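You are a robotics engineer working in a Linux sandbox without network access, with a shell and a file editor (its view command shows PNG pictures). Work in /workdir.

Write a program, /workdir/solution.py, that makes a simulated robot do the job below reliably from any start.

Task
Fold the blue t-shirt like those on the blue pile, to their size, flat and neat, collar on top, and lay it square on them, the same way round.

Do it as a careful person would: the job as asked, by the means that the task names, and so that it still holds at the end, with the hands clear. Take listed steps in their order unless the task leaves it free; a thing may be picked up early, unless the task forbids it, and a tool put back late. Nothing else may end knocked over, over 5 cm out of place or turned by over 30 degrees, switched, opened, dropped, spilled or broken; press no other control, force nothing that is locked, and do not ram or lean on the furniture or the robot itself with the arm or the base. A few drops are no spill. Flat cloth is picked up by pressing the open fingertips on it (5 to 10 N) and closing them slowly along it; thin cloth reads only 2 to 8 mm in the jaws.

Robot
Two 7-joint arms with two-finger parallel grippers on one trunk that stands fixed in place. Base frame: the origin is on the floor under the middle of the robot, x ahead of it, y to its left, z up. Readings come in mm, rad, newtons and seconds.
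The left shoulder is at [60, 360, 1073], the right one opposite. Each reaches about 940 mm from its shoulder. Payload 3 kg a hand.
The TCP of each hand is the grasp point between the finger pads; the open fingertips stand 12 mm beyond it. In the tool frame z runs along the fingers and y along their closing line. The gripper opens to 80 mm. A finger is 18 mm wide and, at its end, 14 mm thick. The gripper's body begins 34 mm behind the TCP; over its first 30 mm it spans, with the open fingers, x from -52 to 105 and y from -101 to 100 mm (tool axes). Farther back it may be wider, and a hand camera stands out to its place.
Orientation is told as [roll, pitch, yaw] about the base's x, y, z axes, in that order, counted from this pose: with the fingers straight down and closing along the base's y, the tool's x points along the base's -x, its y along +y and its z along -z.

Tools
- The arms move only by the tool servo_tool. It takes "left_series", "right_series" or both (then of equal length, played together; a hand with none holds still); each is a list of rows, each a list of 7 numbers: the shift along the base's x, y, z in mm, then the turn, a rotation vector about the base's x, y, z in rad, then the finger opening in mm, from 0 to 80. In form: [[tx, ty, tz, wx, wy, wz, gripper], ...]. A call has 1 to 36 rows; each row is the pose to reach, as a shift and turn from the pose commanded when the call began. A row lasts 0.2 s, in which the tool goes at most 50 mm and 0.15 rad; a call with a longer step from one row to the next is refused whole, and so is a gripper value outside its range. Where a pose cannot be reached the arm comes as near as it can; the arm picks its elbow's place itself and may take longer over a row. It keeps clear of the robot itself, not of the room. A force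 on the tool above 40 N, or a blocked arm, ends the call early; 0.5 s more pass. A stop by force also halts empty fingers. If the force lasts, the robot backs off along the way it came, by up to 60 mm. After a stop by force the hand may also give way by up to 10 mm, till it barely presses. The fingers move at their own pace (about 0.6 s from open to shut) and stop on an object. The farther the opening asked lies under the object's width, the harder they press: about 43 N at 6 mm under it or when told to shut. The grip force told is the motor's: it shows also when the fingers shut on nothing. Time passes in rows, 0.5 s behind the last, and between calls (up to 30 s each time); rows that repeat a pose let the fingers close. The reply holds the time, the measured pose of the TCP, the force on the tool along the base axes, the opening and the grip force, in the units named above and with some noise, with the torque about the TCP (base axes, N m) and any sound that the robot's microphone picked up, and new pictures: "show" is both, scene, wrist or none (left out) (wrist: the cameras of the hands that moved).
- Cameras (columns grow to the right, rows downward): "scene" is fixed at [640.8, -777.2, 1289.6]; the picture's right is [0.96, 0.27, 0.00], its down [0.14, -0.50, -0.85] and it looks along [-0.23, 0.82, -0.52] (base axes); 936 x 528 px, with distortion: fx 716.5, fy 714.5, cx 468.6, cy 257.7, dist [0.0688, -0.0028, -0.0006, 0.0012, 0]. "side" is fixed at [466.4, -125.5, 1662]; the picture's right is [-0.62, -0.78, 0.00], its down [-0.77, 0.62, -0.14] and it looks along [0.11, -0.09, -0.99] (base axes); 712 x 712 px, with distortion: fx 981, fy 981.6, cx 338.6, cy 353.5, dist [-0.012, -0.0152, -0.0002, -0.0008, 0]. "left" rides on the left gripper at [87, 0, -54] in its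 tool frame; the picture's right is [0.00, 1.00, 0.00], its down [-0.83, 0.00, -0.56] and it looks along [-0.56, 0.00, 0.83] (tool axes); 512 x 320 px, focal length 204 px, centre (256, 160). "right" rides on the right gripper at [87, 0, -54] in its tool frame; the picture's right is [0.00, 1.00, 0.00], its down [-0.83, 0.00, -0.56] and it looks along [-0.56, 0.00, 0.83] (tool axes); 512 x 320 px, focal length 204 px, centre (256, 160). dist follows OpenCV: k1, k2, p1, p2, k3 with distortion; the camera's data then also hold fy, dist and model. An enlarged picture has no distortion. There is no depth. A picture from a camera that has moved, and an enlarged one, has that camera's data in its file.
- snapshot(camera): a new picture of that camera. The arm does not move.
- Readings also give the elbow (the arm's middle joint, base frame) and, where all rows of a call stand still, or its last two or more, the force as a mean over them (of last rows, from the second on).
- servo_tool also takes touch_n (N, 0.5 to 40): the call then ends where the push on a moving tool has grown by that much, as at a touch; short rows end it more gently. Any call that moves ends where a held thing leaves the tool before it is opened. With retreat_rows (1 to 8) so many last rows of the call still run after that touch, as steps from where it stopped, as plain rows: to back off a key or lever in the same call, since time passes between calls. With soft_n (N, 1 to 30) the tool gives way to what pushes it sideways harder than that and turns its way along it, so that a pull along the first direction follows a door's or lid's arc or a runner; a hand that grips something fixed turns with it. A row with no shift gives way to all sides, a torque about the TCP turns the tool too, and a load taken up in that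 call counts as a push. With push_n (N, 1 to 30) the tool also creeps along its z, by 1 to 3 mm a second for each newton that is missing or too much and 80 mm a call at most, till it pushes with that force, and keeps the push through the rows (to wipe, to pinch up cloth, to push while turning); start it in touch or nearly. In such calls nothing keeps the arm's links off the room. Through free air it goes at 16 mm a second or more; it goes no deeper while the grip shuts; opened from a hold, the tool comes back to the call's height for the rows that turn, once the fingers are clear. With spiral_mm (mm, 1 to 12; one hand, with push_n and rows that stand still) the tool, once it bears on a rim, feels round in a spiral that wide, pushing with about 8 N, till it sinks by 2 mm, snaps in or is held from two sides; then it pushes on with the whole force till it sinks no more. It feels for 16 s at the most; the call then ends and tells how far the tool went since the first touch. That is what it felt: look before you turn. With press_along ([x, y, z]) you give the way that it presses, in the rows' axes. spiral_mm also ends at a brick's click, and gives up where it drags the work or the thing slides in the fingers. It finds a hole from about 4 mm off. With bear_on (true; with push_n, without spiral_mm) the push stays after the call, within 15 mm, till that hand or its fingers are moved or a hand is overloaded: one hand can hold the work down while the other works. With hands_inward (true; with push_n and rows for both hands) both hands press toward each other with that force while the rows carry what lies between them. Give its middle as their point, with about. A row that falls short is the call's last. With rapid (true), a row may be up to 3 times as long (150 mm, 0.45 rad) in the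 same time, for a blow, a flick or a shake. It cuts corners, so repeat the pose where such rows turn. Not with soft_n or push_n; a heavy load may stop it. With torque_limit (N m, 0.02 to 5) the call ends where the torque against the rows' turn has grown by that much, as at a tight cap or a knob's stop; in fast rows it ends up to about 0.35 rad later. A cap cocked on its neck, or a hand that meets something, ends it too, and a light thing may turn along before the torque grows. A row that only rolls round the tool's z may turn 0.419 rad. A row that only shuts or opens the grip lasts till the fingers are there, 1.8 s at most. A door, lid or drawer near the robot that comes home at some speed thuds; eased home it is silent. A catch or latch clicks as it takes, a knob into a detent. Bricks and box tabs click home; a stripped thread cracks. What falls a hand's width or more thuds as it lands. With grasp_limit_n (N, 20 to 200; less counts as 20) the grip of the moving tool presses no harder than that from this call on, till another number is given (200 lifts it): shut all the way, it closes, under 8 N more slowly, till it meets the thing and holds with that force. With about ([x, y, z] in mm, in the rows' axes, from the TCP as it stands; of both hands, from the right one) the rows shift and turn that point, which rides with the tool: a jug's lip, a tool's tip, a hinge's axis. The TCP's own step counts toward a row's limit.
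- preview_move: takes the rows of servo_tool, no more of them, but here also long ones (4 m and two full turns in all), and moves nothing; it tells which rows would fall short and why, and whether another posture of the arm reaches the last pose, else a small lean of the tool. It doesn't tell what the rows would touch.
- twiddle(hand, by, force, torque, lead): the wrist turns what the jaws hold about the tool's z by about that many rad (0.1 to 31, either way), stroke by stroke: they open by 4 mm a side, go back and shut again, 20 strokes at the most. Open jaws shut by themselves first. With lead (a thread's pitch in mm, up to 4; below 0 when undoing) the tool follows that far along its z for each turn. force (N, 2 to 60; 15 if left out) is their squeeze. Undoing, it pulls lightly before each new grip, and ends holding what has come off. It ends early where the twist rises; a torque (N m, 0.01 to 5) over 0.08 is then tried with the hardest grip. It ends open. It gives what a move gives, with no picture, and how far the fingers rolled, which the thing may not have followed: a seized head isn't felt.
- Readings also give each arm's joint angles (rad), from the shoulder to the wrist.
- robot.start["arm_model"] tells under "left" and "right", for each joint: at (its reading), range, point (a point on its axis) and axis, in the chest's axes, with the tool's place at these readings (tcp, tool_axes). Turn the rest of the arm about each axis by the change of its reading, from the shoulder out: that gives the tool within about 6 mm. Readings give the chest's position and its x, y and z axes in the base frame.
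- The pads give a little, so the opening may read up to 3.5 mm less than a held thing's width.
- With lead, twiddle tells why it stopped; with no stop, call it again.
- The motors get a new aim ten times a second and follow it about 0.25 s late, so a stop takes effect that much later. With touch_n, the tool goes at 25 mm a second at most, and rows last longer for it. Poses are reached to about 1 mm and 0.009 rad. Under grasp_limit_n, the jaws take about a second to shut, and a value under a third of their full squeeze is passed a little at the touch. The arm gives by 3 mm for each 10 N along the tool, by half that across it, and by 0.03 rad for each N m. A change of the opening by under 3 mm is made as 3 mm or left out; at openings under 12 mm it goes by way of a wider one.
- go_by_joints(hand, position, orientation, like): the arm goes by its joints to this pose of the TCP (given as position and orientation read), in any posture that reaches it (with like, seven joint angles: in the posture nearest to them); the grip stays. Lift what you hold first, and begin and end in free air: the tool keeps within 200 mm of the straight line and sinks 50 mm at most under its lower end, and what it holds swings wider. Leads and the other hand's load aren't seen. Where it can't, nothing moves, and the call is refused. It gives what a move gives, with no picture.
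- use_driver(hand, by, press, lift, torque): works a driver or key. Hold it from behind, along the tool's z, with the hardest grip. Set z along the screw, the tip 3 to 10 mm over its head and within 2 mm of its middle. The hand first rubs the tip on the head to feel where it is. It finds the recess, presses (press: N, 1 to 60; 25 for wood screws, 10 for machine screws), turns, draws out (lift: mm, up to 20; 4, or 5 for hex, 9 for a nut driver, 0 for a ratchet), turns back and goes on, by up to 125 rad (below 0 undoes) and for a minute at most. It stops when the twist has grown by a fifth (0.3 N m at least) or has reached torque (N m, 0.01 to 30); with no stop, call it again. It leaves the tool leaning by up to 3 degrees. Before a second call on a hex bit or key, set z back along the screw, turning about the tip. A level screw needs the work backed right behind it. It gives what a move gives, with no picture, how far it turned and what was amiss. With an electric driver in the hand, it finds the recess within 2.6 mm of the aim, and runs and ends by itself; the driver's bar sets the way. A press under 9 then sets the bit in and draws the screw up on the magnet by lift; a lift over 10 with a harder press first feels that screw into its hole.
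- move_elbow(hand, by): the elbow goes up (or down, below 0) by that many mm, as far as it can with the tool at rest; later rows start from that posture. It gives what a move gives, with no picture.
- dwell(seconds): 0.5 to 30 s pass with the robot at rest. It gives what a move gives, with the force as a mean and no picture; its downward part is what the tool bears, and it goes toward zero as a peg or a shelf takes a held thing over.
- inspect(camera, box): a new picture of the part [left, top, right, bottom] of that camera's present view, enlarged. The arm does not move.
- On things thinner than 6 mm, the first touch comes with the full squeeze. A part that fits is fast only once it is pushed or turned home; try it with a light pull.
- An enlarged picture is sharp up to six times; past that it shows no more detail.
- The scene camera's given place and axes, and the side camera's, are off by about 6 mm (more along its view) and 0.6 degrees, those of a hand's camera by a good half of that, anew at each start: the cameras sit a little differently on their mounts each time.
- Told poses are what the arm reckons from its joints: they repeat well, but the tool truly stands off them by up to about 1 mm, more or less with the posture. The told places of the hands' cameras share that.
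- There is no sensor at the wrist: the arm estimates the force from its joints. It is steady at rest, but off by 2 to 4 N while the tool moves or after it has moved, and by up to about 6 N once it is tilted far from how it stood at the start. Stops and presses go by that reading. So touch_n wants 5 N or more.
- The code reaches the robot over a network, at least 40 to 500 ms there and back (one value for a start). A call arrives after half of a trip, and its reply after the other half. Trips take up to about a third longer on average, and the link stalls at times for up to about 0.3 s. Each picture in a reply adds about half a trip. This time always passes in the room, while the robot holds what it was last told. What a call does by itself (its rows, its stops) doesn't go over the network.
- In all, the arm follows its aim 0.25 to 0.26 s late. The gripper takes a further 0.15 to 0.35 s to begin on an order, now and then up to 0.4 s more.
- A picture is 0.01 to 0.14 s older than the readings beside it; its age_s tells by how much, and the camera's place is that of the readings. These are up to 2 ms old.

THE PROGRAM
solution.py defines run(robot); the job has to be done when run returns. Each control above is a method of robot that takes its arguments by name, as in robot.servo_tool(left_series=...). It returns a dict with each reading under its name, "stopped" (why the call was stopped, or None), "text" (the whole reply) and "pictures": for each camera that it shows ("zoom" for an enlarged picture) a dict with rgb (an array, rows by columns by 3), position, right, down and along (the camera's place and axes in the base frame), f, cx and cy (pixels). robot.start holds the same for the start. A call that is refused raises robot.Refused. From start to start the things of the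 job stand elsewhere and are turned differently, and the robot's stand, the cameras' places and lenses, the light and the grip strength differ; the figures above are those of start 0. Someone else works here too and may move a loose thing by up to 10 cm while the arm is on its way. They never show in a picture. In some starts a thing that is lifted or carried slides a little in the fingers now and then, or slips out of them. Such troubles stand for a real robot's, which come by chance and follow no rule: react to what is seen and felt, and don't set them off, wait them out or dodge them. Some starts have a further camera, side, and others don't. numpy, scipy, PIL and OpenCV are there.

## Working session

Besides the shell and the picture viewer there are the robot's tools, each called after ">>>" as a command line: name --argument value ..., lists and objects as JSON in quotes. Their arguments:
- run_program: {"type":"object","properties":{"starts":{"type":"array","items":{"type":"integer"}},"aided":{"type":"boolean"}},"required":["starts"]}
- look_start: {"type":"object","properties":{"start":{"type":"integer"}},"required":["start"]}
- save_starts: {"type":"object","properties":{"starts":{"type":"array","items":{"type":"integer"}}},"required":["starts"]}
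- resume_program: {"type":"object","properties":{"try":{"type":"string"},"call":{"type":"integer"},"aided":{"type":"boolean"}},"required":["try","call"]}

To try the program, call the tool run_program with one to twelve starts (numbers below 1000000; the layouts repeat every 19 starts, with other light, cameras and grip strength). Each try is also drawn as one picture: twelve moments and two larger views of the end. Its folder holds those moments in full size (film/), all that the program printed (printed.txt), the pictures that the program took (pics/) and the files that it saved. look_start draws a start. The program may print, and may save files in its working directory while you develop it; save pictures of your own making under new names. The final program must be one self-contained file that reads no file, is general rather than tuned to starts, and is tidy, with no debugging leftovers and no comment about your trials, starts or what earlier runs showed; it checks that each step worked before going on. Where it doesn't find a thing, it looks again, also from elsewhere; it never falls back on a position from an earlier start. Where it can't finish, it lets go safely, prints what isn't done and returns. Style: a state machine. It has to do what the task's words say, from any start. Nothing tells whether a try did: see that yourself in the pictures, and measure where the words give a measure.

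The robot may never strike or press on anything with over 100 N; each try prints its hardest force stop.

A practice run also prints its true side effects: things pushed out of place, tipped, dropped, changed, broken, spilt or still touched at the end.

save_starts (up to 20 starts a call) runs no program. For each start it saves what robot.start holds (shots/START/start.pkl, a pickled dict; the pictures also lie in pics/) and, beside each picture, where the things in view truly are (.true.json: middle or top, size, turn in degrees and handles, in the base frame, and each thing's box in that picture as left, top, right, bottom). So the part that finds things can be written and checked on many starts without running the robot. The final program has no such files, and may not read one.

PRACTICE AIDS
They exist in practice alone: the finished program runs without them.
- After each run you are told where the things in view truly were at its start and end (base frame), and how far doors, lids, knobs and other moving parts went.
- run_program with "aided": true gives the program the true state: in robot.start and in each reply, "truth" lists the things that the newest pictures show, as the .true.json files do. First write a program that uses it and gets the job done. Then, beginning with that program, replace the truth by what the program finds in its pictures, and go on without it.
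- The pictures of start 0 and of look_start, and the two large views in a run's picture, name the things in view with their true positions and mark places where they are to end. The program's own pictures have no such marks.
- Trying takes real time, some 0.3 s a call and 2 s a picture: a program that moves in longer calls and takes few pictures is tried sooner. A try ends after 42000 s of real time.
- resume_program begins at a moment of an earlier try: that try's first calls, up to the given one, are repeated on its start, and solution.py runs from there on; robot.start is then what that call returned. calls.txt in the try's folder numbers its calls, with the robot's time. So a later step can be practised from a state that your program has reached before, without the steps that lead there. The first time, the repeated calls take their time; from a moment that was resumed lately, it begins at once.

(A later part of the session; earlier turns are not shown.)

```bash
cd /workdir; cat dev/f_fold.py
```

```text
    def fold_over(self, tip, crease, slant):
        """Fold the edge at a point of the axis's frame in over a crease, with one hand.

        The edge is also drawn toward the collar by slant, which takes the slack out of the side.
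        """
        across = heading(self.axis.direction + np.pi / 2)
        for nearer, deeper in sorted(product(range(0, 90, 10), (0, 7, 14)), key=lambda by: by[0] + 4 * by[1]):
            place = self.shirt.inside_edge(self.axis.place(tip - [nearer, 0]), 9 + 4 * self.folds + deeper)
            source = self.axis.own(place)
            target = self.axis.place([source[0] - slant, 2 * crease - source[1]])
            plans = [[self.plan({h: (p, yaw_to_close(h, across))}, 0.8) for p in (place, target)] for h in HANDS]
            plans = [pair for pair in plans if all(pair)]
            if plans:
                break
        else:
            return
        poses = min(plans, key=lambda pair: pair[0][0] + pair[1][0])[0][1]
        hand, = poses
        if self.pinch(poses, 32):
            rise = min(0.75 * abs(source[1] - crease), 90)
            self.carry(*self.above_things([
                {hand: {"p": at(place + (target - place) * (1 - np.cos(t)) / 2,
                                self.table + TOUCH + 12 * t / np.pi + rise * np.sin(t))}, "step": 25}
                for t in np.linspace(0, np.pi, 9)[1:]]))
        self.let_go(self.holding, 24)

    def fold_sides(self):
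        """Fold in what is wider than the pile: first the sides of the body, then the sleeves."""
        fit, neck = find_neck(self.shirt, self.axis)
        if fit > 0.75 and dist(neck, self.axis.origin) > 15:
            self.axis = Frame(neck, self.axis.direction)
        half = self.pile.width / 2
        for along, crease, slant in ((380, half - 2, 0), (135, half - 6, 20)):
            tips = [tip for tip in self.shirt.side_tips(self.axis, along) if abs(tip[1]) > half + 35]
            if tips:
                self.folds += 1
                for tip in tips:
                    self.fold_over(tip, np.sign(tip[1]) * crease, slant)
                return self.fold_sides if self.folds < 5 and self.look(above=6) else self.begin_anew
        return self.fold_in_half

    def begin_anew(self):
        """A fold has gone wrong: open the shirt again."""
        self.let_go(self.holding)
        self.lifts += 1
        self.hem_lays = self.spreads = 0
        return self.assess

    def as_wide_as_pile(self, oblong):
        """True if the width is the pile's and nothing sticks out from the sides."""
        return -18 < oblong.width - self.pile.width < 20 and oblong.overhang(oblong.patch.edge)[1] < 14

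    def collar_as_on_pile(self, patch, oblong):
        """True if the print lies square in the oblong and puts the collar in the middle of its far end."""
        if not patch.motif:
            return False
        chest = self.pile.by_print(patch)
        skew = wrap(chest.direction - oblong.direction)
        along, across = oblong.own(chest.place([self.pile.length, 0]))
        return abs(skew) < 0.13 and abs(across) < 23 and -10 < along - oblong.length < 30

    def abreast(self, frame, span, along, z, **options):
        """A leg that has the hands on either side of a frame's axis."""
        return self.pair_leg(frame.place([along, 0]), frame.direction + np.pi / 2, span, z, **options)

    def sides_below(self, frame, z, within):
        """How far cloth at height z reaches to the left and the right of a frame, as the hands see it."""
        sides = []
        for hand in HANDS:
            own = frame.own(GRID[ndi.binary_opening(View([self.snapshot(hand)], z).blue, iterations=2)])
            sides.append(np.max(SIDE[hand] * own[np.all(np.abs(own) < [within, 140], axis=1), 1], initial=0))
        return sides

    def offset_below(self, frame, z, within):
        """How far the cloth's middle is to the left of the frame; zero if a side does not show."""
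        left, right = self.sides_below(frame, z, within)
        return (left - right) / 2 if min(left, right) > 40 else 0.0

    def fold_in_half(self):
        """Draw the strip toward the robot and roll its collar end over onto its hem, wherever that has swung."""
        strip = Oblong(self.shirt, self.axis.direction)
        if not (self.as_wide_as_pile(strip) and 375 < strip.length < 455 and not self.shirt.motif):
            return self.begin_anew
        grip, span = strip.near_corners(16 + 5 * (self.misses % 3))
        if not self.pinch(self.close_pair(grip, span), 32):
            self.let_go(self.holding)
            return self.fold_in_half if self.misses < 3 and self.look(above=6) else self.begin_anew

        def roll(frame, *path):
            return self.carry(*self.above_things([self.abreast(frame, span + 2, along, self.table + height, step=25)
                                                  for along, height in path]))

        half = self.pile.length + 35 - strip.own(grip.origin)[0]
        fold = Frame(grip.origin + half * heading(strip.direction), strip.direction)
        for _ in range(17):
            if (self.farthest(self.abreast(fold, span, half, 0)) > 835
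                    or fold.place([half, 0])[0] > self.arms.bound - 125):
                fold.origin = fold.place([-10, 0])
        if not roll(fold, (8 - half, 55), (35 - half, 94), (80 - half, 110), (20, 110)):
            return self.recover
        offset = self.offset_below(Frame(fold.place([115, 0]), fold.direction), self.table + 6, 35)
        fold = Frame(fold.place([0, offset / 4]), fold.direction + offset / 160)
        if not roll(fold, (half - 90, 110), (half - 30, 72), (half, 38)):
            return self.recover
        self.let_go(HANDS, 24)
        self.spot = fold
        return self.take_packet

    def take_packet(self):
        """Measure the pile and the folded packet with one camera, and pinch the corners of the packet's fold."""
        pile = self.measure_pile(self.pile_pictures(self.pile.middle()), self.pile_top)
        if not pile:
            return self.find_pile
        self.pile = pile
        if not self.look("left", 15, self.spot.origin):
            return self.begin_anew
        packet = self.packet = Oblong(self.shirt, self.spot.direction)
        if not (self.as_wide_as_pile(packet) and -12 < packet.length - pile.length < 32
                and self.collar_as_on_pile(self.shirt, packet)):
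            return self.begin_anew
        grip, span = packet.near_corners(20)
        self.spot = Frame(packet.place([18 + 5 * (self.misses % 3), packet.own(grip.origin)[1]]), packet.direction)
        if self.pinch(self.close_pair(self.spot, span), GATHER):
            return self.lay_on_pile
        self.let_go(self.holding, GATHER)
        return self.take_packet if self.misses < 3 else self.begin_anew

    def reaching(self, frame, span, along, z, **options):
        """As abreast, for hanging cloth: where it is far, the hands point out to it."""
        leg = self.abreast(frame, span, along, z, **options)
        needs = {h: np.clip((dist(leg[h]["p"][:2], shoulder(h)[:2]) - 800) / 132, 0, 1.1) for h in HANDS}
        for hand in HANDS:
            lean = max(needs[hand], needs[OTHER[hand]] / 2)
            leg[hand]["lean"] += lean * heading(frame.direction)
            leg[hand]["p"] -= 20 * at(np.sin(lean) * heading(frame.direction), 1 - np.cos(lean))
        return leg

    def lay_on_pile(self):
        """Hang the packet, touch its collar down on the pile's, and draw it out toward the fold."""
        pile, packet, grip, span = self.pile, self.packet, self.spot, self.span() + 2
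        held = packet.own(grip.origin) + [GATHER / 2, 0]
        length = packet.length - held[0]
        top = self.pile_top + length + 55

        def leg(frame, along, z, **options):
            return self.reaching(frame, span, along, z, **options)

        if not self.carry(leg(grip, 25, self.table + 80, step=25), leg(grip, 110, self.table + length, step=30),
                          leg(grip, 125, top, step=30)):
            return self.recover
        offset = self.offset_below(Frame(grip.place([125, -held[1]]), grip.direction), top - length + 12, 70)
        skew = np.clip(offset / 135, -0.14, 0.14)
        goal = Frame(pile.place(held + [(pile.length - packet.length) / 2 - 4, 0]), pile.direction - skew)
        far = length + 10
        while far > 100 and self.farthest(self.abreast(goal, span, far, 0)) > 945:
            far -= 5
        *down, unroll = self.above_things([
            leg(Frame(goal.place([0, -40]), goal.direction), far, top, step=35),
            leg(goal, far, top, rows=3), leg(goal, far, top, rows=2),
            *(leg(goal, min(along * length, far), self.pile_top + up * length, step=20) for along, up in LAYING_PATH),
            leg(goal, 0, self.pile_top + 30, step=10), leg(goal, -0.7 * GATHER, self.pile_top + 30)], 24)
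        if not self.carry(*down):
            return self.recover
        self.arms.move({**{h: {**unroll[h], "grip": GATHER} for h in HANDS}, "rows": 4})
        self.let_go(HANDS, GATHER)
        self.laid = True
        return self.check

    def stack(self):
        """The pile with the shirt on it, as seen from above."""
        view = View(self.pile_pictures(self.pile.middle()), self.pile_top + 12)
        cloth = blobs(view.blue & grown(filled(self.pile.outline()), 90), 15000)
        return Patch(view, cloth[0]) if cloth else None

    def flush_with_pile(self, stack):
        """True if the shirt has added little to the pile's outline."""
        pile = self.pile
        added = np.vstack([pile.outline(), stack.edge[~grown(pile.patch.mask, 2)[cell(stack.edge)]]])
        return pile.overhang(added).max() < 21 and np.ptp(pile.own(added)[:, 1]) < pile.width + 30

    def check(self):
        """See that nothing sticks out from the pile, and that the print lies where it should."""
        stack = self.stack()
        if stack and self.flush_with_pile(stack) and self.collar_as_on_pile(stack, self.pile):
            report("Done: the shirt lies folded on the pile.")
            return None
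        if self.lifts > MOST_LIFTS:
            report("Not done: the folded shirt does not lie square on the pile.")
            return None
        return self.clear_pile

    def clear_pile(self):
        """If the shirt lies on the pile, but not as it should, take it off."""
        top = self.feel("left", self.pile.middle(), self.pile_top + 90, self.table - 5)
        there = top and (self.laid or top > self.pile_top + 3)
        plan = there and self.plan({"left": (self.pile.middle(), 0.0)}, base=top)
        if not plan:
            report("Not done: the shirt was not found.")
            return None
        self.pinch(plan[1], 50)
        self.hem_lays = self.spreads = 0
        self.laid = False
        return self.recover

    def after_misreading(self):
        """Begin anew from a corner, if the pile and the shirt are known and there is time."""
        self.lifts += 5
        if self.room is None or self.lifts > MOST_LIFTS:
            report("Not done: the pictures could not be read.")
            return None
        self.recover()
        self.let_go(self.holding)
        return self.hang_by_corner if self.look() else self.clear_pile


def run(robot):
    job = Job(robot)
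    state = job.survey
    while state:
        try:
            state = state()
        except (ValueError, IndexError):  # an outline that cannot be measured
            state = job.after_misreading
    job.let_go(job.holding)
    job.go({})
```

```bash
cd /workdir; cat dev/a_geom.py dev/b_arms.py
```

```text
"""Spread a crumpled t-shirt, fold it and lay it on the pile of folded ones.

Lengths are in mm and angles in rad, in the robot's base frame.
"""
from contextlib import suppress
from itertools import product

import cv2
import numpy as np
from scipy import ndimage as ndi
from scipy.spatial import cKDTree
from scipy.spatial.transform import Rotation

HANDS = ("left", "right")
SIDE = {"left": 1.0, "right": -1.0}
OTHER = {"left": "right", "right": "left"}


# ---------------------------------------------------------------- geometry

def unit(v):
    return np.asarray(v, float) / max(np.linalg.norm(v), 1e-9)


def heading(a):
    return np.array([np.cos(a), np.sin(a)])


def angle(v):
    return float(np.arctan2(v[1], v[0]))


def wrap(a, period=2 * np.pi):
    return (a + period / 2) % period - period / 2


def turn(a):
    return np.array([[np.cos(a), -np.sin(a)], [np.sin(a), np.cos(a)]])


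def dist(a, b):
    return float(np.linalg.norm(np.asarray(a) - np.asarray(b)))


def at(xy, z):
    return np.array([xy[0], xy[1], z], float)


# ---------------------------------------------------------------- arms
# A pose is [x, y, z, yaw, lean x, lean y, opening]; the fingertips lean from
# straight down along the lean vector.

DOWN = np.diag([-1.0, 1.0, -1.0])
CAMERA = np.array([87.0, 0.0, -54.0])
WRIST_RANGE = (265.0, 712.0)
UPPER_ARM, FOREARM = 327.0, 393.0
HAND_BALLS = np.array([[0, -50, -75, 52], [0, 0, -75, 52], [0, 50, -75, 52], [0, 0, -15, 25],
                       [87, 0, -54, 35], [0, 0, -150, 55], [0, 0, -215, 58]], float)
UNDERSIDE = np.array([[x, y, -34] for x in (-35, 35) for y in (-100, -50, 0, 50, 100)]
                     + [[-52, 0, -34], [105, 0, -34]], float)
FINGERTIPS = np.array([[x, y, 12] for x in (-9, 9) for y in (-30, 30)], float)
SIDESTEPS = np.array([[30, 0], [-30, 0], [0, 30], [0, -30]]) @ np.eye(2, 7)


def shoulder(hand):
    return np.array([60.0, 360.0 * SIDE[hand], 1073.0])


def azimuth(hand, p):
    return angle(np.asarray(p)[:2] - shoulder(hand)[:2])


def tool_axes(pose):
    tilt = Rotation.from_rotvec([pose[5], -pose[4], 0]).as_matrix()
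    spin = np.eye(3)
    spin[:2, :2] = turn(pose[3])
    return tilt @ spin @ DOWN


def wrist(hand, pose):
    z = tool_axes(pose)[:, 2]
    flange = pose[:3] - 207 * z
    back = shoulder(hand) - flange
    return flange + 88 * unit(back - z * (back @ z))


def stretch(hand, pose):
    return dist(wrist(hand, pose), shoulder(hand))


def yaw_range(hand, p):
    middle = azimuth(hand, p) - 0.785 * SIDE[hand]
    return middle - 2.65, middle + 2.65


def within_reach(hand, pose):
    """The pose with its yaw, its lean and at last its place changed as little as the arm needs."""
    pose = pose.copy()
    pose[3] = np.clip(pose[3], *yaw_range(hand, pose))
    outward = heading(azimuth(hand, pose))
    for _ in range(200):
        reach = stretch(hand, pose)
        if WRIST_RANGE[0] <= reach <= WRIST_RANGE[1]:
            break
        sign = np.sign(reach - WRIST_RANGE[1])
        if sign * pose[4:6] @ outward < 0.75:
            pose[4:6] += 0.01 * sign * outward
        else:
            pose[:2] -= 2 * sign * outward
    return pose


def balls(hand, pose):
    """Spheres (x, y, z, radius) round the hand and the forearm."""
    low = wrist(hand, pose)
    line = unit(low - shoulder(hand))
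    reach = stretch(hand, pose)
    along = (reach ** 2 + UPPER_ARM ** 2 - FOREARM ** 2) / (2 * reach)
    up = unit(np.array([0, 0, 1.0]) - line * line[2])
    elbow = shoulder(hand) + along * line + up * np.sqrt(max(UPPER_ARM ** 2 - along ** 2, 0))
    arm = [[*(low + (elbow - low) * t), 62 + 30 * t] for t in np.linspace(0, 1, 6)]
    centres = pose[:3] + HAND_BALLS[:, :3] @ tool_axes(pose).T
    return np.vstack([np.c_[centres, HAND_BALLS[:, 3]], arm])


def gap(a, b):
    apart = np.linalg.norm(a[:, None, :3] - b[None, :, :3], axis=2)
    return float((apart - a[:, None, 3] - b[None, :, 3]).min())


def arms_gap(poses):
    return gap(*(balls(h, poses[h]) for h in HANDS))


def sunk(pose, points, heights):
    """How far the lowest of these points of the hand lies under the things there."""
    placed = pose[:3] + points @ tool_axes(pose).T
    return max(0.0, np.max(heights(placed) - placed[:, 2]))


def yaw_to_close(hand, direction):
    """The handiest yaw at which the fingers close along a direction."""
    usual = -SIDE[hand] * 1.7
    return usual + wrap(angle(direction) + np.pi / 2 - usual, np.pi)


def yaw_to_face(hand, direction):
    """The yaw at which the fingers close across a direction, with the camera behind them."""
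    usual = -SIDE[hand] * np.pi / 2
    return usual + wrap(angle(direction) - usual)


def table_poses(hand, p, wish, slack, heights):
    """(cost, pose) for pinching at p with level fingertips, closing within slack of yaw wish."""
    found = []
    low, high = yaw_range(hand, p)
    for change in np.arange(-15, 16) * np.pi / 8:
        yaw, off = wish + change, abs(wrap(change, np.pi))
        if off > slack + 1e-6 or not low <= yaw <= high:
            continue
        for lean in (0, -0.2, 0.2, -0.4, -0.6, -0.7):
            pose = np.array([*p, yaw, *(lean * heading(yaw)), 40.0])
            if WRIST_RANGE[0] <= stretch(hand, pose) <= WRIST_RANGE[1]:
                deep = sunk(pose, np.vstack([UNDERSIDE, FINGERTIPS]), heights)
                if deep < 20:
                    strain = max(0.0, stretch(hand, pose) - 698) / 30
                    found.append((off + 0.15 * abs(change) + 1.5 * abs(lean) + deep / 10 + strain, pose))
    return sorted(found, key=lambda item: item[0])


def plan_pinch(targets, slack, heights, fixed=None):
    """(cost, poses) for targets {hand: (point, yaw)}, or None if they cannot be met."""
    options = {h: [(c, pose, balls(h, pose))
                   for c, pose in table_poses(h, *targets[h], slack, heights)] for h in targets}
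    for h, pose in (fixed or {}).items():
        options[h] = [(0.0, pose, balls(h, pose))]
    if not all(options.values()):
        return None
    if len(options) == 1:
        return next((found[0][0], {h: found[0][1]}) for h, found in options.items())
    best = None
    for left in options["left"]:
        for right in options["right"]:
            cost = left[0] + right[0]
            if best and cost >= best[0]:
                break
            clear = gap(left[2], right[2])
            cost += max(0.0, 60 - clear) / 30
            if clear >= 25 and (not best or cost < best[0]):
                poses = {"left": left[1], "right": right[1]}
                best = (cost, {h: poses[h] for h in targets})
    return best


def row_count(begin, end, step, swing=0.135):
    return int(np.ceil(max(dist(begin[:3], end[:3]) / step, dist(begin[3:6], end[3:6]) / swing)))


class Arms:
    """Moves the hands through waypoints and keeps the newest readings."""

    def __init__(self, robot):
        self.robot = robot
        self.now = robot.start
        self.pose = {}
        self.bound = np.inf  # no part of a hand goes farther ahead
        for hand in HANDS:
            self.read_pose(hand, 80.0 if self.width(hand) > 16 else 0.0)

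    def width(self, hand):
        return self.now[hand + "_grip_width"]

    def place(self, hand):
        return self.pose[hand][:3].copy()

    def read_pose(self, hand, opening):
        p = np.array(self.now[hand + "_position"], float)
        axes = Rotation.from_euler("xyz", self.now[hand + "_orientation"]).as_matrix() @ DOWN
        lean = unit(axes[:2, 2]) * np.arccos(np.clip(-axes[2, 2], -1, 1))
        spin = Rotation.from_rotvec([lean[1], -lean[0], 0]).as_matrix().T @ axes @ DOWN
        middle = np.mean(yaw_range(hand, p))
        self.pose[hand] = np.array([*p, middle + wrap(angle(spin[:2, 0]) - middle), *lean, opening])

    def allowed(self, hand, pose):
        pose = within_reach(hand, pose)
        front = pose[0] + np.max(HAND_BALLS[:, :3] @ tool_axes(pose)[0] + HAND_BALLS[:, 3])
        pose[0] -= max(0.0, front - self.bound)
        return pose

    def rows(self, legs):
        """Poses of each moving hand, row by row, through legs [{hand: changes, options}]."""
        hands = [h for h in HANDS if any(h in leg for leg in legs)]
        aim = {h: self.pose[h].copy() for h in hands}
        rows = {h: [self.pose[h]] for h in hands}
        for leg in legs:
            begin = {h: aim[h].copy() for h in hands}
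            for h in hands:
                for key, part in (("p", slice(0, 3)), ("z", 2), ("yaw", 3), ("lean", slice(4, 6)),
                                  ("grip", 6)):
                    aim[h][part] = leg.get(h, {}).get(key, aim[h][part])
            count = max(leg.get("rows", 1), *(row_count(begin[h], aim[h], leg.get("step", 45)) for h in hands))
            for k in range(1, count + 1):
                ends = {h: self.allowed(h, begin[h] + (aim[h] - begin[h]) * k / count) for h in hands}
                parts = max(1, *(row_count(rows[h][-1], ends[h], 49, 0.145) for h in hands))
                for h in hands:
                    rows[h] += list(np.linspace(rows[h][-1], ends[h], parts + 1)[1:])
        return {h: rows[h][1:] for h in hands}

    def move(self, *legs, **options):
        """Run the legs; False if the motion was cut short."""
        rows = self.rows(legs)
        for first in range(0, len(next(iter(rows.values()))), 36):
            series = {}
            for h in rows:
                base, part = self.pose[h], rows[h][first:first + 36]
                back = tool_axes(base).T
                series[h + "_series"] = [
                    [*(r[:3] - base[:3]).tolist(),
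                     *Rotation.from_matrix(tool_axes(r) @ back).as_rotvec().tolist(),
                     float(np.clip(r[6], 0, 80))] for r in part]
                self.pose[h] = part[-1]
            try:
                self.now = self.robot.servo_tool(show="none", **series, **options)
                short = bool(self.now["stopped"]) or "out of reach" in self.now["text"]
            except self.robot.Refused:
                short = True
            if short or "push_n" in options:
                for h in rows:
                    self.read_pose(h, self.pose[h][6])
            if short:
                return False
        return True

    def clearance(self, legs):
        """The least gap between the two arms on the way through the legs."""
        rows = self.rows(legs)
        count = len(next(iter(rows.values())))
        return min(arms_gap({**self.pose, **{h: rows[h][k] for h in rows}}) for k in range(count))

    def travel(self, goals, level):
        """Bring empty hands to their poses above the level, in an order that keeps them apart."""
        for hand in filter(self.wrist_flipped, goals):
            if OTHER[hand] in goals and not self.wrist_flipped(OTHER[hand]):
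                self.travel({OTHER[hand]: parked(OTHER[hand])}, level)
            outward = heading(azimuth(hand, self.pose[hand]))
            self.move({hand: {"p": at(shoulder(hand)[:2] + 600 * outward, level + 80), "lean": 0.8 * outward}})
            self.untwist(hand)
        clear = {h: self.pose[h].copy() for h in HANDS}
        for hand in goals:
            clear[hand][2] = max(clear[hand][2], level)
        for _ in range(8):
            if arms_gap(clear) < 70:
                clear = max(({**clear, h: clear[h] + step} for h in goals for step in SIDESTEPS), key=arms_gap)
        rise = {h: {"p": clear[h][:3]} for h in goals}
        to = {h: aim_at(goals[h]) for h in goals}
        aside = {h: aim_at(parked(h)) for h in goals}
        orders = [[to], [{h: to[h]} for h in goals], [{h: to[h]} for h in reversed(goals)],
                  [aside, to], [{h: aside[h]} for h in goals] + [to],
                  [{h: aside[h]} for h in reversed(goals)] + [to]]
        gaps = []
        for order in orders:
            gaps.append(self.clearance([rise, *order]))
            if gaps[-1] >= min(20, arms_gap(self.pose) - 3):
                break
        arrived = self.move(rise, *orders[int(np.argmax(gaps))])
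        for hand in goals:
            self.straighten(hand)
        return arrived

    def wrist_flipped(self, hand):
        return abs(self.now[hand + "_joint angles"][4]) > 2.0

    def untwist(self, hand):
        """Bring the arm into its usual posture, with the hand where it is."""
        joints, now = self.now[hand + "_joint angles"], self.now
        like = [azimuth(hand, self.pose[hand]), 0.0, 0.0, joints[3], 0.0, abs(joints[5]), wrap(joints[4] + joints[6])]
        with suppress(self.robot.Refused):
            self.now = self.robot.go_by_joints(hand=hand, position=now[hand + "_position"],
                                               orientation=now[hand + "_orientation"], like=like)

    def straighten(self, hand):
        """Untwist a parked arm, or bring back an elbow that has wandered from above the arm."""
        pose = self.pose[hand]
        if abs(self.now[hand + "_joint angles"][2]) > 1.5 and dist(pose[:3], parked(hand)[:3]) < 20:
            self.untwist(hand)
        elif dist(self.now[hand + "_elbow"], balls(hand, pose)[-1, :3]) > 110:
            with suppress(self.robot.Refused):
                self.now = self.robot.move_elbow(hand=hand, by=300)


def aim_at(pose):
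    return {"p": pose[:3], "yaw": pose[3], "lean": pose[4:6], "grip": pose[6]}


def parked(hand):
    return np.array([440.0, 600.0 * SIDE[hand], 1170.0, -SIDE[hand] * np.pi * 0.6, 0.0, 0.0, 80.0])
```

```bash
cd /workdir; cat dev/c_eyes.py dev/d_shirt.py; cat dev/x_dev.py dev/y_hooks.py dev/z_exp.py
```

```text
# ---------------------------------------------------------------- pictures
# Pictures are redrawn as seen from straight above: rows run toward the robot,
# columns to its right.

CELL = 1.5
FAR, LEFT = 1150.0, 600.0
GRID = np.stack(np.meshgrid(FAR - CELL * np.arange(700), LEFT - CELL * np.arange(1000),
                            indexing="ij"), -1)
ZOOMS = ([128, 0, 384, 160], [128, 60, 384, 220])
FINGERS_ROW = 220
MAT_TINT = (1.29, 1.15)  # green over red and over blue, in white light


def cell(xy):
    """Row and column of base-frame points."""
    index = np.rint((np.array([FAR, LEFT]) - np.asarray(xy)[..., :2]) / CELL).astype(int)
    return (np.clip(index[..., 0], 0, GRID.shape[0] - 1),
            np.clip(index[..., 1], 0, GRID.shape[1] - 1))


def filled(outline):
    area = np.zeros(GRID.shape[:2], "u1")
    cv2.fillPoly(area, [np.stack(cell(outline)[::-1], 1)], 1)
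    return area > 0


def round_about(xy, radius):
    return np.linalg.norm(GRID - xy, axis=2) < radius


def grown(mask, by):
    return cv2.distanceTransform((~mask).astype("u1"), cv2.DIST_L2, 5) <= by / CELL


def blobs(mask, least):
    """Connected parts of at least that area, largest first."""
    labels, _ = ndi.label(ndi.binary_opening(mask, iterations=2))
    areas = np.bincount(labels.ravel()) * CELL ** 2
    return [labels == k for k in np.argsort(-areas) if k and areas[k] >= least]


def lobes(mask, neck):
    """The parts of a mask that are joined by less than that width."""
    cores, count = ndi.label(~grown(~mask, neck / 2))
    nearest = ndi.distance_transform_edt(cores == 0, return_distances=False, return_indices=True)
    return [mask & (cores[tuple(nearest)] == k) for k in range(1, count + 1)]


def sample(picture, points):
    """The picture's colours at a grid of points in the room; black where it does not see them."""
    ray = points - np.asarray(picture["position"])
    depth = np.maximum(ray @ np.asarray(picture["along"]), 1e-3)
    u = picture["f"] * (ray @ np.asarray(picture["right"])) / depth + picture["cx"] - 0.5
    v = picture["f"] * (ray @ np.asarray(picture["down"])) / depth + picture["cy"] - 0.5
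    height, width = picture["rgb"].shape[:2]
    colours = cv2.remap(picture["rgb"], u.astype("f4"), v.astype("f4"), cv2.INTER_LINEAR)
    return colours * ((u >= 0) & (u <= width - 1) & (v >= 0) & (v <= height - 1))[..., None]


def level_of(pictures, region, levels):
    """The height at which two pictures agree best over a grid of places."""
    def detail(picture, z):
        grey = sample(picture, np.dstack([region, np.full(region.shape[:2], z)])).mean(2)
        seen = ndi.binary_erosion(grey > 0, iterations=6)
        return np.tanh((ndi.gaussian_filter(grey, 1) - ndi.gaussian_filter(grey, 3)) / 3) * seen

    def agreement(z):
        a, b = (detail(picture, z) for picture in pictures)
        both = (a != 0) & (b != 0)
        return np.sum(a * b) / np.sqrt(np.sum(a[both] ** 2) * np.sum(b[both] ** 2) + 1)

    return float(max(levels, key=agreement))


class View:
    """Pictures of one camera pose, redrawn on the level plane at height z."""

    def __init__(self, pictures, z):
        self.z, self.eye = z, np.asarray(pictures[0]["position"])
        points = np.dstack([GRID, np.full(GRID.shape[:2], z)])
        self.rgb = np.zeros(points.shape, np.uint8)
        for picture in pictures:
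            colours = sample(picture, points)
            seen = colours.any(2)
            both = seen & self.rgb.any(2)
            exposure = self.rgb[both].mean() / colours[both].mean() if both.any() else 1.0
            self.rgb[seen] = np.clip(colours[seen] * exposure, 0, 255)
        self.seen = ndi.binary_erosion(self.rgb.any(2), iterations=3)
        r, g, b = np.moveaxis(cv2.GaussianBlur(self.rgb, (0, 0), 1).astype(float) + 3, -1, 0)
        mat = (g > 1.12 * r) & (g > b)
        if mat.sum() > 5000:
            r = r * np.clip(np.median(g[mat] / r[mat]) / MAT_TINT[0], 0.85, 1.15)
            b = b * np.clip(np.median(g[mat] / b[mat]) / MAT_TINT[1], 0.85, 1.15)
        self.light = (r + g + b) / 3
        self.blue = (b / g > 1.22) & (b / r > 1.45)
        self.green = (g / r > 1.13) & (g / b > 1.05)
        self.yellow = (r / b > 1.7) & (g / b > 1.4)
        self.grey = np.maximum.reduce([r, g, b]) < 1.3 * np.minimum.reduce([r, g, b])

    def shown_at(self, xy, z):
        """Where points at height z appear in this view."""
        return self.eye[:2] + (xy - self.eye[:2]) * (self.eye[2] - self.z) / (self.eye[2] - z)

    def mat(self):
        """The green mat, if it shows with its near edge; else None."""
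        mats = blobs(ndi.binary_closing(self.green, iterations=3), 60000)
        return mats[0] if mats and GRID[mats[0], 0].min() > GRID[self.seen, 0].min() + 12 else None

    def with_print(self, cloth):
        """A blue mask together with the yellow and white print in it."""
        between = ~grown(~grown(cloth, 45), 45)
        white = self.grey & (self.light > 1.9 * np.median(self.light[cloth]))
        ink = grown(between & (self.yellow | white), 4) & between
        return blobs(ndi.binary_fill_holes(cloth | ink), 0)[0]


# ---------------------------------------------------------------- the shirt
# Shirt coordinates: along, from the collar's tips to the hem, and across.

HALF_OUTLINE = np.array([[16, 0], [12, 32], [0, 52], [17, 66], [40, 131], [104, 246], [180, 196],
                         [168, 160], [427, 161]], float)
OUTLINE = np.vstack([HALF_OUTLINE, (HALF_OUTLINE * [1, -1])[:0:-1]])
LEAST_SPAN = 142.0  # the hands pinch no closer together than this


def resample(loop, spacing):
    """Evenly spaced points round a closed line, with their outward normals."""
    loop = np.asarray(loop, float)
    ahead = np.roll(loop, -1, 0)
    if np.sum(loop[:, 0] * ahead[:, 1] - loop[:, 1] * ahead[:, 0]) < 0:
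        loop = loop[::-1]
    closed = np.vstack([loop, loop[:1]])
    run = np.r_[0, np.cumsum(np.linalg.norm(np.diff(closed, axis=0), axis=1))]
    marks = np.linspace(0, run[-1], max(8, int(run[-1] / spacing)), endpoint=False)
    points = np.stack([np.interp(marks, run, closed[:, k]) for k in (0, 1)], 1)
    tangent = ndi.gaussian_filter1d(points, 4.0 / spacing, axis=0, order=1, mode="wrap")
    normals = tangent[:, ::-1] * [1, -1]
    return points, normals / np.maximum(np.linalg.norm(normals, axis=1, keepdims=True), 1e-9)


EDGE, EDGE_NORMALS = resample(OUTLINE, 5.0)
NECK, NECK_NORMALS = EDGE[EDGE[:, 0] < 34], EDGE_NORMALS[EDGE[:, 0] < 34]


def find_motif(view, cloth, gear):
    """The frame of the print on the chest, from its yellow gear toward its white one."""
    bright = view.light > 1.9 * np.median(view.light[cloth])
    white = ndi.binary_fill_holes(bright & ~view.blue & ~grown(view.yellow, 3) & round_about(gear, 85))
    thickest = np.argmax(cv2.GaussianBlur(white.astype("f4"), (0, 0), 9))
    small = GRID[white & round_about(GRID.reshape(-1, 2)[thickest], 25)]
    return Frame(gear, angle(small.mean(0) - gear) if len(small) else 0.0)


class Patch:
    """A piece of cloth in a view from above."""

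    def __init__(self, view, blue):
        self.mask = mask = view.with_print(blue)
        gears = blobs(view.yellow & mask, 300)
        self.motif = find_motif(view, blue, GRID[gears[0]].mean(0)) if gears else None
        self.points = GRID[mask]
        self.centre = self.points.mean(0)
        self.area = mask.sum() * CELL ** 2
        rim = max(cv2.findContours(mask.astype("u1"), cv2.RETR_EXTERNAL, cv2.CHAIN_APPROX_NONE)[0],
                  key=len)[:, 0]
        self.edge, self.normals = resample(GRID[rim[:, 1], rim[:, 0]], 3.0)
        self.tree = cKDTree(np.c_[self.edge, 12 * self.normals])

    def inward(self, tip, radius=35):
        return unit(self.points[np.linalg.norm(self.points - tip, axis=1) < radius].mean(0) - tip)

    def nearest(self, point):
        return int(np.argmin(np.linalg.norm(self.edge - point, axis=1)))

    def inside_edge(self, near, depth):
        """The point that deep inside the nearest bit of the edge."""
        rim = self.edge[self.nearest(near)]
        return rim + depth * self.inward(rim)

    def chord(self, first, count):
        """The line through a run of edge points, and how far the run bows from it."""
        run = self.edge[(first + np.sign(count) * np.arange(abs(count) + 1)) % len(self.edge)]
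        line = Frame(run[0], angle(run[-1] - run[0]))
        return line, np.abs(line.own(run)[:, 1]).max()

    def is_plain(self, tip):
        """True for a corner between two long straight edges, which a sleeve's tip is not."""
        return all(self.chord(self.nearest(tip) + 3 * way, 41 * way)[1] < 14 for way in (1, -1))

    def side_tips(self, frame, along):
        """The outermost point of each side near that far along a frame, in its coordinates."""
        own = frame.own(self.edge)
        aside = 0.8 * np.abs(own[:, 0] - along)
        return [own[np.argmax(side * own[:, 1] - aside)] for side in (1, -1)]

    def corners(self, least=0.35):
        """(sharpness, point) of the outline's outward corners, sharpest first."""
        before, after = np.roll(self.edge, 10, 0) - self.edge, np.roll(self.edge, -10, 0) - self.edge
        bend = -np.sum((before + after) * self.normals, 1) / 60
        peaks = (bend == ndi.maximum_filter1d(bend, 13, mode="wrap")) & (bend > least)
        return sorted(zip(bend[peaks], self.edge[peaks]), key=lambda item: -item[0])


class Frame:
    """Coordinates on the table: along a direction from an origin, and across to its left."""

    def __init__(self, origin, direction):
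        self.origin, self.direction = np.asarray(origin, float), direction

    def place(self, points):
        return self.origin + np.asarray(points, float) @ turn(self.direction).T

    def own(self, points):
        return (np.asarray(points, float) - self.origin) @ turn(self.direction)


class Oblong(Frame):
    """The rectangle of a folded patch, from the middle of its end that lies against the direction."""

    def __init__(self, patch, direction):
        for _ in range(3):
            off = wrap(np.arctan2(*patch.normals.T[::-1]) - direction - np.pi / 2, np.pi)
            direction += np.mean(off[np.abs(off) < 0.3]) if (np.abs(off) < 0.3).any() else 0.0
        edge, normals = patch.edge @ turn(direction), patch.normals @ turn(direction)
        left, right = (side * np.percentile(side * edge[side * normals[:, 1] > 0.8, 1], 70) for side in (1, -1))
        super().__init__(turn(direction) @ [edge[:, 0].min(), (left + right) / 2], direction)
        self.patch, self.length, self.width = patch, np.ptp(edge[:, 0]), left - right
        self.fill = patch.area / (self.length * self.width)

    def middle(self):
        return self.place([self.length / 2, 0])

    def outline(self):
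        return self.place([[a * self.length, c * self.width / 2]
                           for a, c in ((0, 1), (1, 1), (1, -1), (0, -1))])

    def overhang(self, points):
        """How far points reach beyond the ends and beyond the sides."""
        half = np.array([self.length, self.width]) / 2
        return np.abs(self.own(points) - [half[0], 0]).max(0) - half

    def by_print(self, patch):
        """Where this frame would be if its print lay on that of another patch."""
        mine, theirs = self.patch.motif, patch.motif
        return Frame(theirs.place(mine.own(self.origin)), self.direction + wrap(theirs.direction - mine.direction))

    def near_corners(self, inset):
        """The frame between two places that far inside the near corners, and their span."""
        inner = self.own(GRID[~grown(~self.patch.mask, inset)])
        left, right = (inner[np.argmax(side * inner[:, 1] - inner[:, 0])] for side in (1, -1))
        skew = np.clip(angle(left - right) - np.pi / 2, -0.12, 0.12)
        return Frame(self.place((left + right) / 2), self.direction + skew), max(dist(left, right), LEAST_SPAN)


def as_pile(patch, known):
    """The rectangle of the top shirt, if a printed patch can be the pile; else None.

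    Where a known pile has changed its outline, the top shirt has slid and is followed by its print.
    """
    box = cv2.boxPoints(cv2.minAreaRect(patch.points.astype("f4")))
    long_side = max(box[1] - box[0], box[2] - box[1], key=np.linalg.norm)
    pile = Oblong(patch, angle(long_side * np.sign(long_side @ (patch.centre - patch.motif.origin))))
    if not known:
        return pile if pile.fill > 0.85 and 1.05 < pile.length / pile.width < 1.45 else None
    if max(abs(pile.length - known.length), abs(pile.width - known.width)) > 8:
        top = known.by_print(patch)
        pile.origin, pile.direction, pile.length, pile.width = top.origin, top.direction, known.length, known.width
    return pile if dist(pile.middle(), known.middle()) < 140 else None


def find_neck(patch, frame):
    """(fit from 0 to 1, the point between the collar's tips) for a shirt that lies about in that frame."""
    origins = frame.place(np.mgrid[-30:76:3, -45:46:3].reshape(2, -1).T)
    found = []
    for direction in frame.direction + np.linspace(-0.21, 0.21, 7):
        points = origins[:, None] + NECK @ turn(direction).T
        normals = np.broadcast_to(12 * NECK_NORMALS @ turn(direction).T, points.shape)
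        apart = patch.tree.query(np.dstack([points, normals]), distance_upper_bound=14)[0]
        fit = np.clip(1 - apart / 14, 0, 1).mean(1)
        found.append((fit.max(), origins[np.argmax(fit)]))
    return max(found, key=lambda item: item[0])


def find_hem(patch, expected=None):
    """The hem's corners, left one first as seen from the collar, or None.

    The hem is a straight edge of the body's width, far from the print, with a straight side
    square to one end at least. Less is asked of an edge that lies where the hem is expected.
    """
    corners = [patch.nearest(tip) for _, tip in patch.corners(0.27)]
    best = (1.45, None)
    for first in corners:
        for last in corners:
            count = (last - first) % len(patch.edge)
            length = dist(patch.edge[first], patch.edge[last])
            if not 215 < length < 350 or 3 * count > length + 60:
                continue
            hem = patch.chord(first, count)[0]
            if patch.motif and hem.own(patch.motif.origin)[1] < 165:
                continue
            sides = [(way, *patch.chord(end - 6 * way, -30 * way)) for end, way in ((first, 1), (last, -1))]
            square, other = sorted(((way * wrap(side.direction - hem.direction - np.pi / 2), bow)
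                                    for way, side, bow in sides), key=lambda side: abs(side[0]))
            flaw = np.linalg.norm([max((300 - length) / 75, (length - 300) / 45),
                                   patch.chord(first + 7, count - 14)[1] / 22, hem.own(patch.edge)[:, 1].min() / 45,
                                   square[0] / 0.3, square[1] / 12, (other[0] + 0.15) / 0.6, other[1] / 25,
                                   (hem.own(patch.centre)[0] - length / 2) / 110])
            if expected is not None and dist(hem.place([length / 2, 0]), expected) < 45:
                flaw /= 2
            best = min(best, (flaw, patch.edge[[last, first]]), key=lambda item: item[0])
    return best[1]
# ================= development hooks
import time, pickle
T0 = time.time()
def LOG(*a):
    with open('log.txt', 'a') as f: print(*a, file=f)
def I(v): return np.rint(np.asarray(v, float)).astype(int).tolist()
class Spy:
    def __init__(s, robot): s.robot = robot; s.start = robot.start; s.Refused = robot.Refused; s.n = 0; s.t = robot.start['time_s']; s.truth = None; s.k = 0; s.seed = int(robot.start['pictures']['scene']['rgb'].sum()) if robot.start['pictures'].get('scene') else 0
    def __getattr__(s, name):
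        f = getattr(s.robot, name)
        def call(**kw):
            r = f(**kw); s.n += 1; s.t = r.get('time_s', s.t)
            for l in r['text'].split('\n'):
                if name in ('move_elbow', 'go_by_joints') and l.startswith('time_s'): LOG('   ' + name, kw['hand'], np.round(r[kw['hand']+'_joint angles'], 1))
                elif name != 'move_elbow' and 'out of reach' in l or (l.startswith('stopped') and 'as was asked' not in l): LOG('   !! #%d' % s.n, l[:210])
            if 'passed its limit' in r['text'] or 'blocked' in r['text'] or 'would meet' in r['text']:
                LOG('      ', {k: r[k] for k in r if k.split('_', 1)[-1] in ('position', 'orientation', 'contact_force', 'torque', 'joint angles', 'elbow', 'grip_width')}, {k: v for k, v in kw.items() if 'series' not in k})
            for t in r.get('truth') or []:
                if t['name'] == 'blue t-shirt': s.truth = t
            return r
        return call
    def tr(s):
        t = s.truth
        if t: LOG('   truth', I(t['own_corners'] + [t['neck']]) if 'own_corners' in t else '', {k: v for k, v in t.items() if k not in ('name', 'own_corners', 'neck', 'box', 'handles')})
def report(*w): LOG('REPORT', *w)
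_J = Job; _V = View; CUR = {}
class View(_V):
    def __init__(s, pictures, z):
        super().__init__(pictures, z)
        if len(pictures) > 2:
            job = CUR['job']; job.robot.k += 1
            cv2.imwrite('top_%02d_%s.jpg' % (job.robot.k, CUR['last']), s.rgb[..., ::-1], [1, 95])
def state_line(job, *a):
    r = job.arms.now
    LOG('[%.0f/%.0f #%d]' % (time.time()-T0, job.robot.t, job.robot.n), *a)
class Job(_J):
    def __init__(s, robot): super().__init__(Spy(robot)); CUR['job'] = s; CUR['last'] = 'start'; CUR['state'] = ''
    def pinch(s, poses, *a):
        ok = super().pinch(poses, *a); r = s.arms.now; CUR['last'] = CUR['state']
        LOG('   pinch', {h[0]: (I(r[h+'_position']), r[h+'_grip_width'], np.round(p[3:6], 1).tolist(), round(r[h+'_joint angles'][2], 1)) for h, p in poses.items()})
        return ok
    def look(s, *a, **k):
        p = super().look(*a, **k); t = s.robot.truth
        if p: LOG('   look %d area %d gear %s' % (s.robot.k, p.area/1000, p.motif and I(p.motif.origin)), t and (I(t['own_corners']+[t['neck']]) if 'own_corners' in t else '', t.get('lies_open'), t.get('top_z')))
        return p
    def lies_flat(s, frame):
        ok = super().lies_flat(frame); LOG('   flat', ok, 'fit %.2f' % find_neck(s.shirt, frame)[0], s.axis and (I(s.axis.origin), round(s.axis.direction, 2))); return ok
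    def as_wide_as_pile(s, o):
        own = o.own(o.patch.edge)
        prof = [(I(own[np.abs(own[:, 0] - a) < 8, 1].max()), I(own[np.abs(own[:, 0] - a) < 8, 1].min())) for a in np.linspace(45, o.length - 20, 7)]
        LOG('   oblong L %.0f W %.0f out %.0f fill %.2f' % (o.length, o.width, o.overhang(o.patch.edge)[1], o.fill), I(o.origin), '%.2f' % o.direction, ' '.join('%d/%d' % p for p in prof), 'gear', o.patch.motif and I(o.own(o.patch.motif.origin)))
        return super().as_wide_as_pile(o)
    def snapshot(s, hand):
        p = super().snapshot(hand)
        if CUR['state'] in ('lay_on_pile', 'fold_in_half'): cv2.imwrite('hang_%d_%s.jpg' % (s.robot.n, hand), p['rgb'][..., ::-1])
        return p
    def check(s):
        n = super().check(); s.robot.tr(); shot('end%d' % s.robot.n); w = CUR.get('stack'); pile = s.pile
        if w: own = pile.own(w.edge); LOG('   CHECK along', I([own[:, 0].min(), own[:, 0].max() - pile.length]), 'across', I([own[:, 1].max() - pile.width / 2, -own[:, 1].min() - pile.width / 2]))
        if PRESS and not n: press(s)
        COUNT['checks'] = COUNT.get('checks', 0) + 1
        return None if STOP and COUNT['checks'] >= CHECKS else n
    def collar_as_on_pile(s, patch, oblong):
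        pile, model = s.pile, s.pile.patch.motif
        if patch.motif: LOG('   COLLAR skew %.2f' % wrap(patch.motif.direction - oblong.direction - model.direction + pile.direction), I(oblong.own(patch.motif.place(model.own(pile.place([pile.length, 0])))) - [oblong.length, 0]))
        return super().collar_as_on_pile(patch, oblong)
    def sides_below(s, *a):
        r = super().sides_below(*a); LOG('   SIDES', I(r)); return r
    def stack(s):
        CUR['stack'] = super().stack(); return CUR['stack']
    def carry(s, *legs, **k):
        if CUR['state'] not in FILM: return super().carry(*legs, **k)
        ok = True
        for n in range(0, len(legs), 2):
            ok = ok and super().carry(*legs[n:n + 2], **k); shot('%03d_%s' % (s.robot.n, CUR['state']))
        return ok
    def find_spot(s, *a):
        f = super().find_spot(*a); LOG('   spot', I(f.origin), '%.2f' % f.direction); return f
    def measure_pile(s, pics, top):
        p = CUR['whole'] = super().measure_pile(pics, top)
        LOG('   pile', p and (I(p.middle()), '%.1f' % (np.degrees(p.direction)-90), I([p.width, p.length]), '%.2f' % p.fill), 'top %.0f table %.0f edge %.0f' % (top, s.table, s.edge)); return p
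    def let_go(s, hands, *a):
        if hands: LOG('   let go', {h[0]: (I(s.arms.place(h)), s.arms.width(h)) for h in hands})
        return super().let_go(hands, *a)
def run(robot):
    job = Job(robot); state = getattr(job, FIRST) if isinstance(FIRST, str) else FIRST(job)
    try:
        while state and time.time()-T0 < TLIMIT:
            CUR['state'] = state.__name__; state_line(job, state.__name__)
            state = state()
            if STOP > 1 and state and state.__name__ in ('assess', 'recover', 'begin_anew') and CUR['state'].startswith(('fold', 'take_p')):
                job.let_go(job.holding); job.look(); break
        job.let_go(job.holding); job.go({}); job.robot.tr()
    except Exception:
        import traceback; LOG(traceback.format_exc())
PRESS = False; FIRST = 'survey'; TLIMIT = 4200; MOST_LIFTS = 13; TRIAL = {}; COUNT = {}; STOP = False; FILM = (); CHECKS = 1
def P(name, default):
    v = TRIAL.get(name)
    if v is None: return default
    COUNT[name] = COUNT.get(name, -1) + 1
    v = v[(CUR['job'].robot.seed if isinstance(v, list) else COUNT[name]) % len(v)]; COUNT[name] and isinstance(TRIAL[name], list) or LOG('   P', name, v); return v
def shot(name):
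    job = CUR['job']; 'Fake' in str(job.robot.robot) or cv2.imwrite('shot_%s.jpg' % name, job.robot.snapshot(camera='scene')['pictures']['scene']['rgb'][..., ::-1])
def press(s):
    pile = s.pile; m = pile.middle()
    s.photograph('left', at([max(m[0] - 20, 400), m[1] - 110], s.table + 400), ZOOMS[:1]); s.photograph('left', at([max(m[0] - 20, 400), m[1] - 10], s.table + 400), ZOOMS[:1])
    for a in (22, 70):
        plan = s.plan({'left': (pile.place([a, 0]), yaw_to_close('left', heading(pile.direction + np.pi / 2)))}, 0.1, s.pile_top)
        if not plan: LOG('   no press plan'); return
        pose = plan[1]['left']; s.go({'left': np.r_[pose[:2], pose[2] + 110, pose[3:6], 70]})
        s.arms.move({'left': {'z': pose[2] + 45}}); s.arms.move({'left': {'z': pose[2] - 4}, 'step': 2}, touch_n=8); z = s.arms.pose['left'][2]
        s.arms.move({'left': {'z': pose[2] + 110}}); CUR['last'] = 'press'; s.stack(); LOG('   PRESS', a, I(z - TOUCH - s.pile_top)); s.robot.tr()
STOP = 1; TLIMIT = 8500; MOST_LIFTS = 60; CHECKS = 2
```

```bash
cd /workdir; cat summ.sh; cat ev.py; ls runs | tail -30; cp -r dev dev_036
```

```text
#!/bin/sh
# summ.sh RUN : one line of states per start
for d in /workdir/runs/$1_*; do echo "$(basename $d | cut -d_ -f2) $(grep -E '^\[|REPORT|Error' $d/log.txt | sed -E 's/^\[[^]]*\] //; s/hang_by_corner/HC/; s/draw_out/ro/; s/take_tail/tt/; s/spread/SP/; s/assess/a/; s/hang_by_hem/HEM/; s/lay_away/LA/; s/begin_anew/ANEW/; s/lay_sideways/SIDE/; s/survey|find_pile//; s/fold_sides/FS/; s/free_sleeves/SL/; s/fold_in_half/FH/; s/take_packet/TP/; s/lay_on_pile/PUT/; s/put_on_pile/PUT/' | tr '\n' ' ') $(grep '^\[' $d/log.txt | tail -1 | cut -d']' -f1)]"; grep '!!' $d/log.txt | cut -c1-170 | head -${2:-3}; done
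# ev.py RUN : true packet corners in the true pile's frame at each check, and the error of my pile measure
import json,glob,sys,re,numpy as np
def pile(n):
    ps=[]
    for f in glob.glob('shots/%d/pics/*.true.json'%(n%19)): ps+=[t for t in json.load(open(f))['things'] if t['name']=='folded blue t-shirt']
    t=max(ps,key=lambda t:t['centre'][2]); d=np.radians(t['yaw']+90); R=np.array([[np.cos(d),-np.sin(d)],[np.sin(d),np.cos(d)]])
    return (lambda p:np.rint((np.array(p)[...,:2]-t['centre'][:2])@R).astype(int).tolist()),t['yaw']
if __name__=='__main__':
  for d in sorted(glob.glob('runs/%s_*'%sys.argv[1])):
    n=int(d.split('start')[1]); own,yaw=pile(n); L=open(d+'/log.txt').read()
    m=re.findall(r"pile \((\[.*?\]), '(.*?)', (\[.*?\])",L)[-1]; print(n,'pile err',own(eval(m[0])),'%.1f'%(float(m[1])-yaw),m[2])
    for a,b,c in re.findall(r"truth (\[\[.*?\]\]) (\{.*\})\n +CHECK(.*)",L):
        a,b=eval(a),eval(b); print('    corners',own(b['corners']),'neck',own(a[4]),'hem',own(a[:2]),'top',int(b['top_z']-782),c.split('pilegear')[0])
033_start126
033_start131
034_start133
034_start135
034_start136
034_start138
034_start139
034_start140
034_start142
034_start143
034_start145
034_start147
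034_start149
034_start150
035_start142
035_start147
035_start149
035_start96
036_start134
036_start137
036_start141
036_start144
036_start146
036_start148
036_start151
036_start152
036_start161
036_start164
036_start168
036_start169
```

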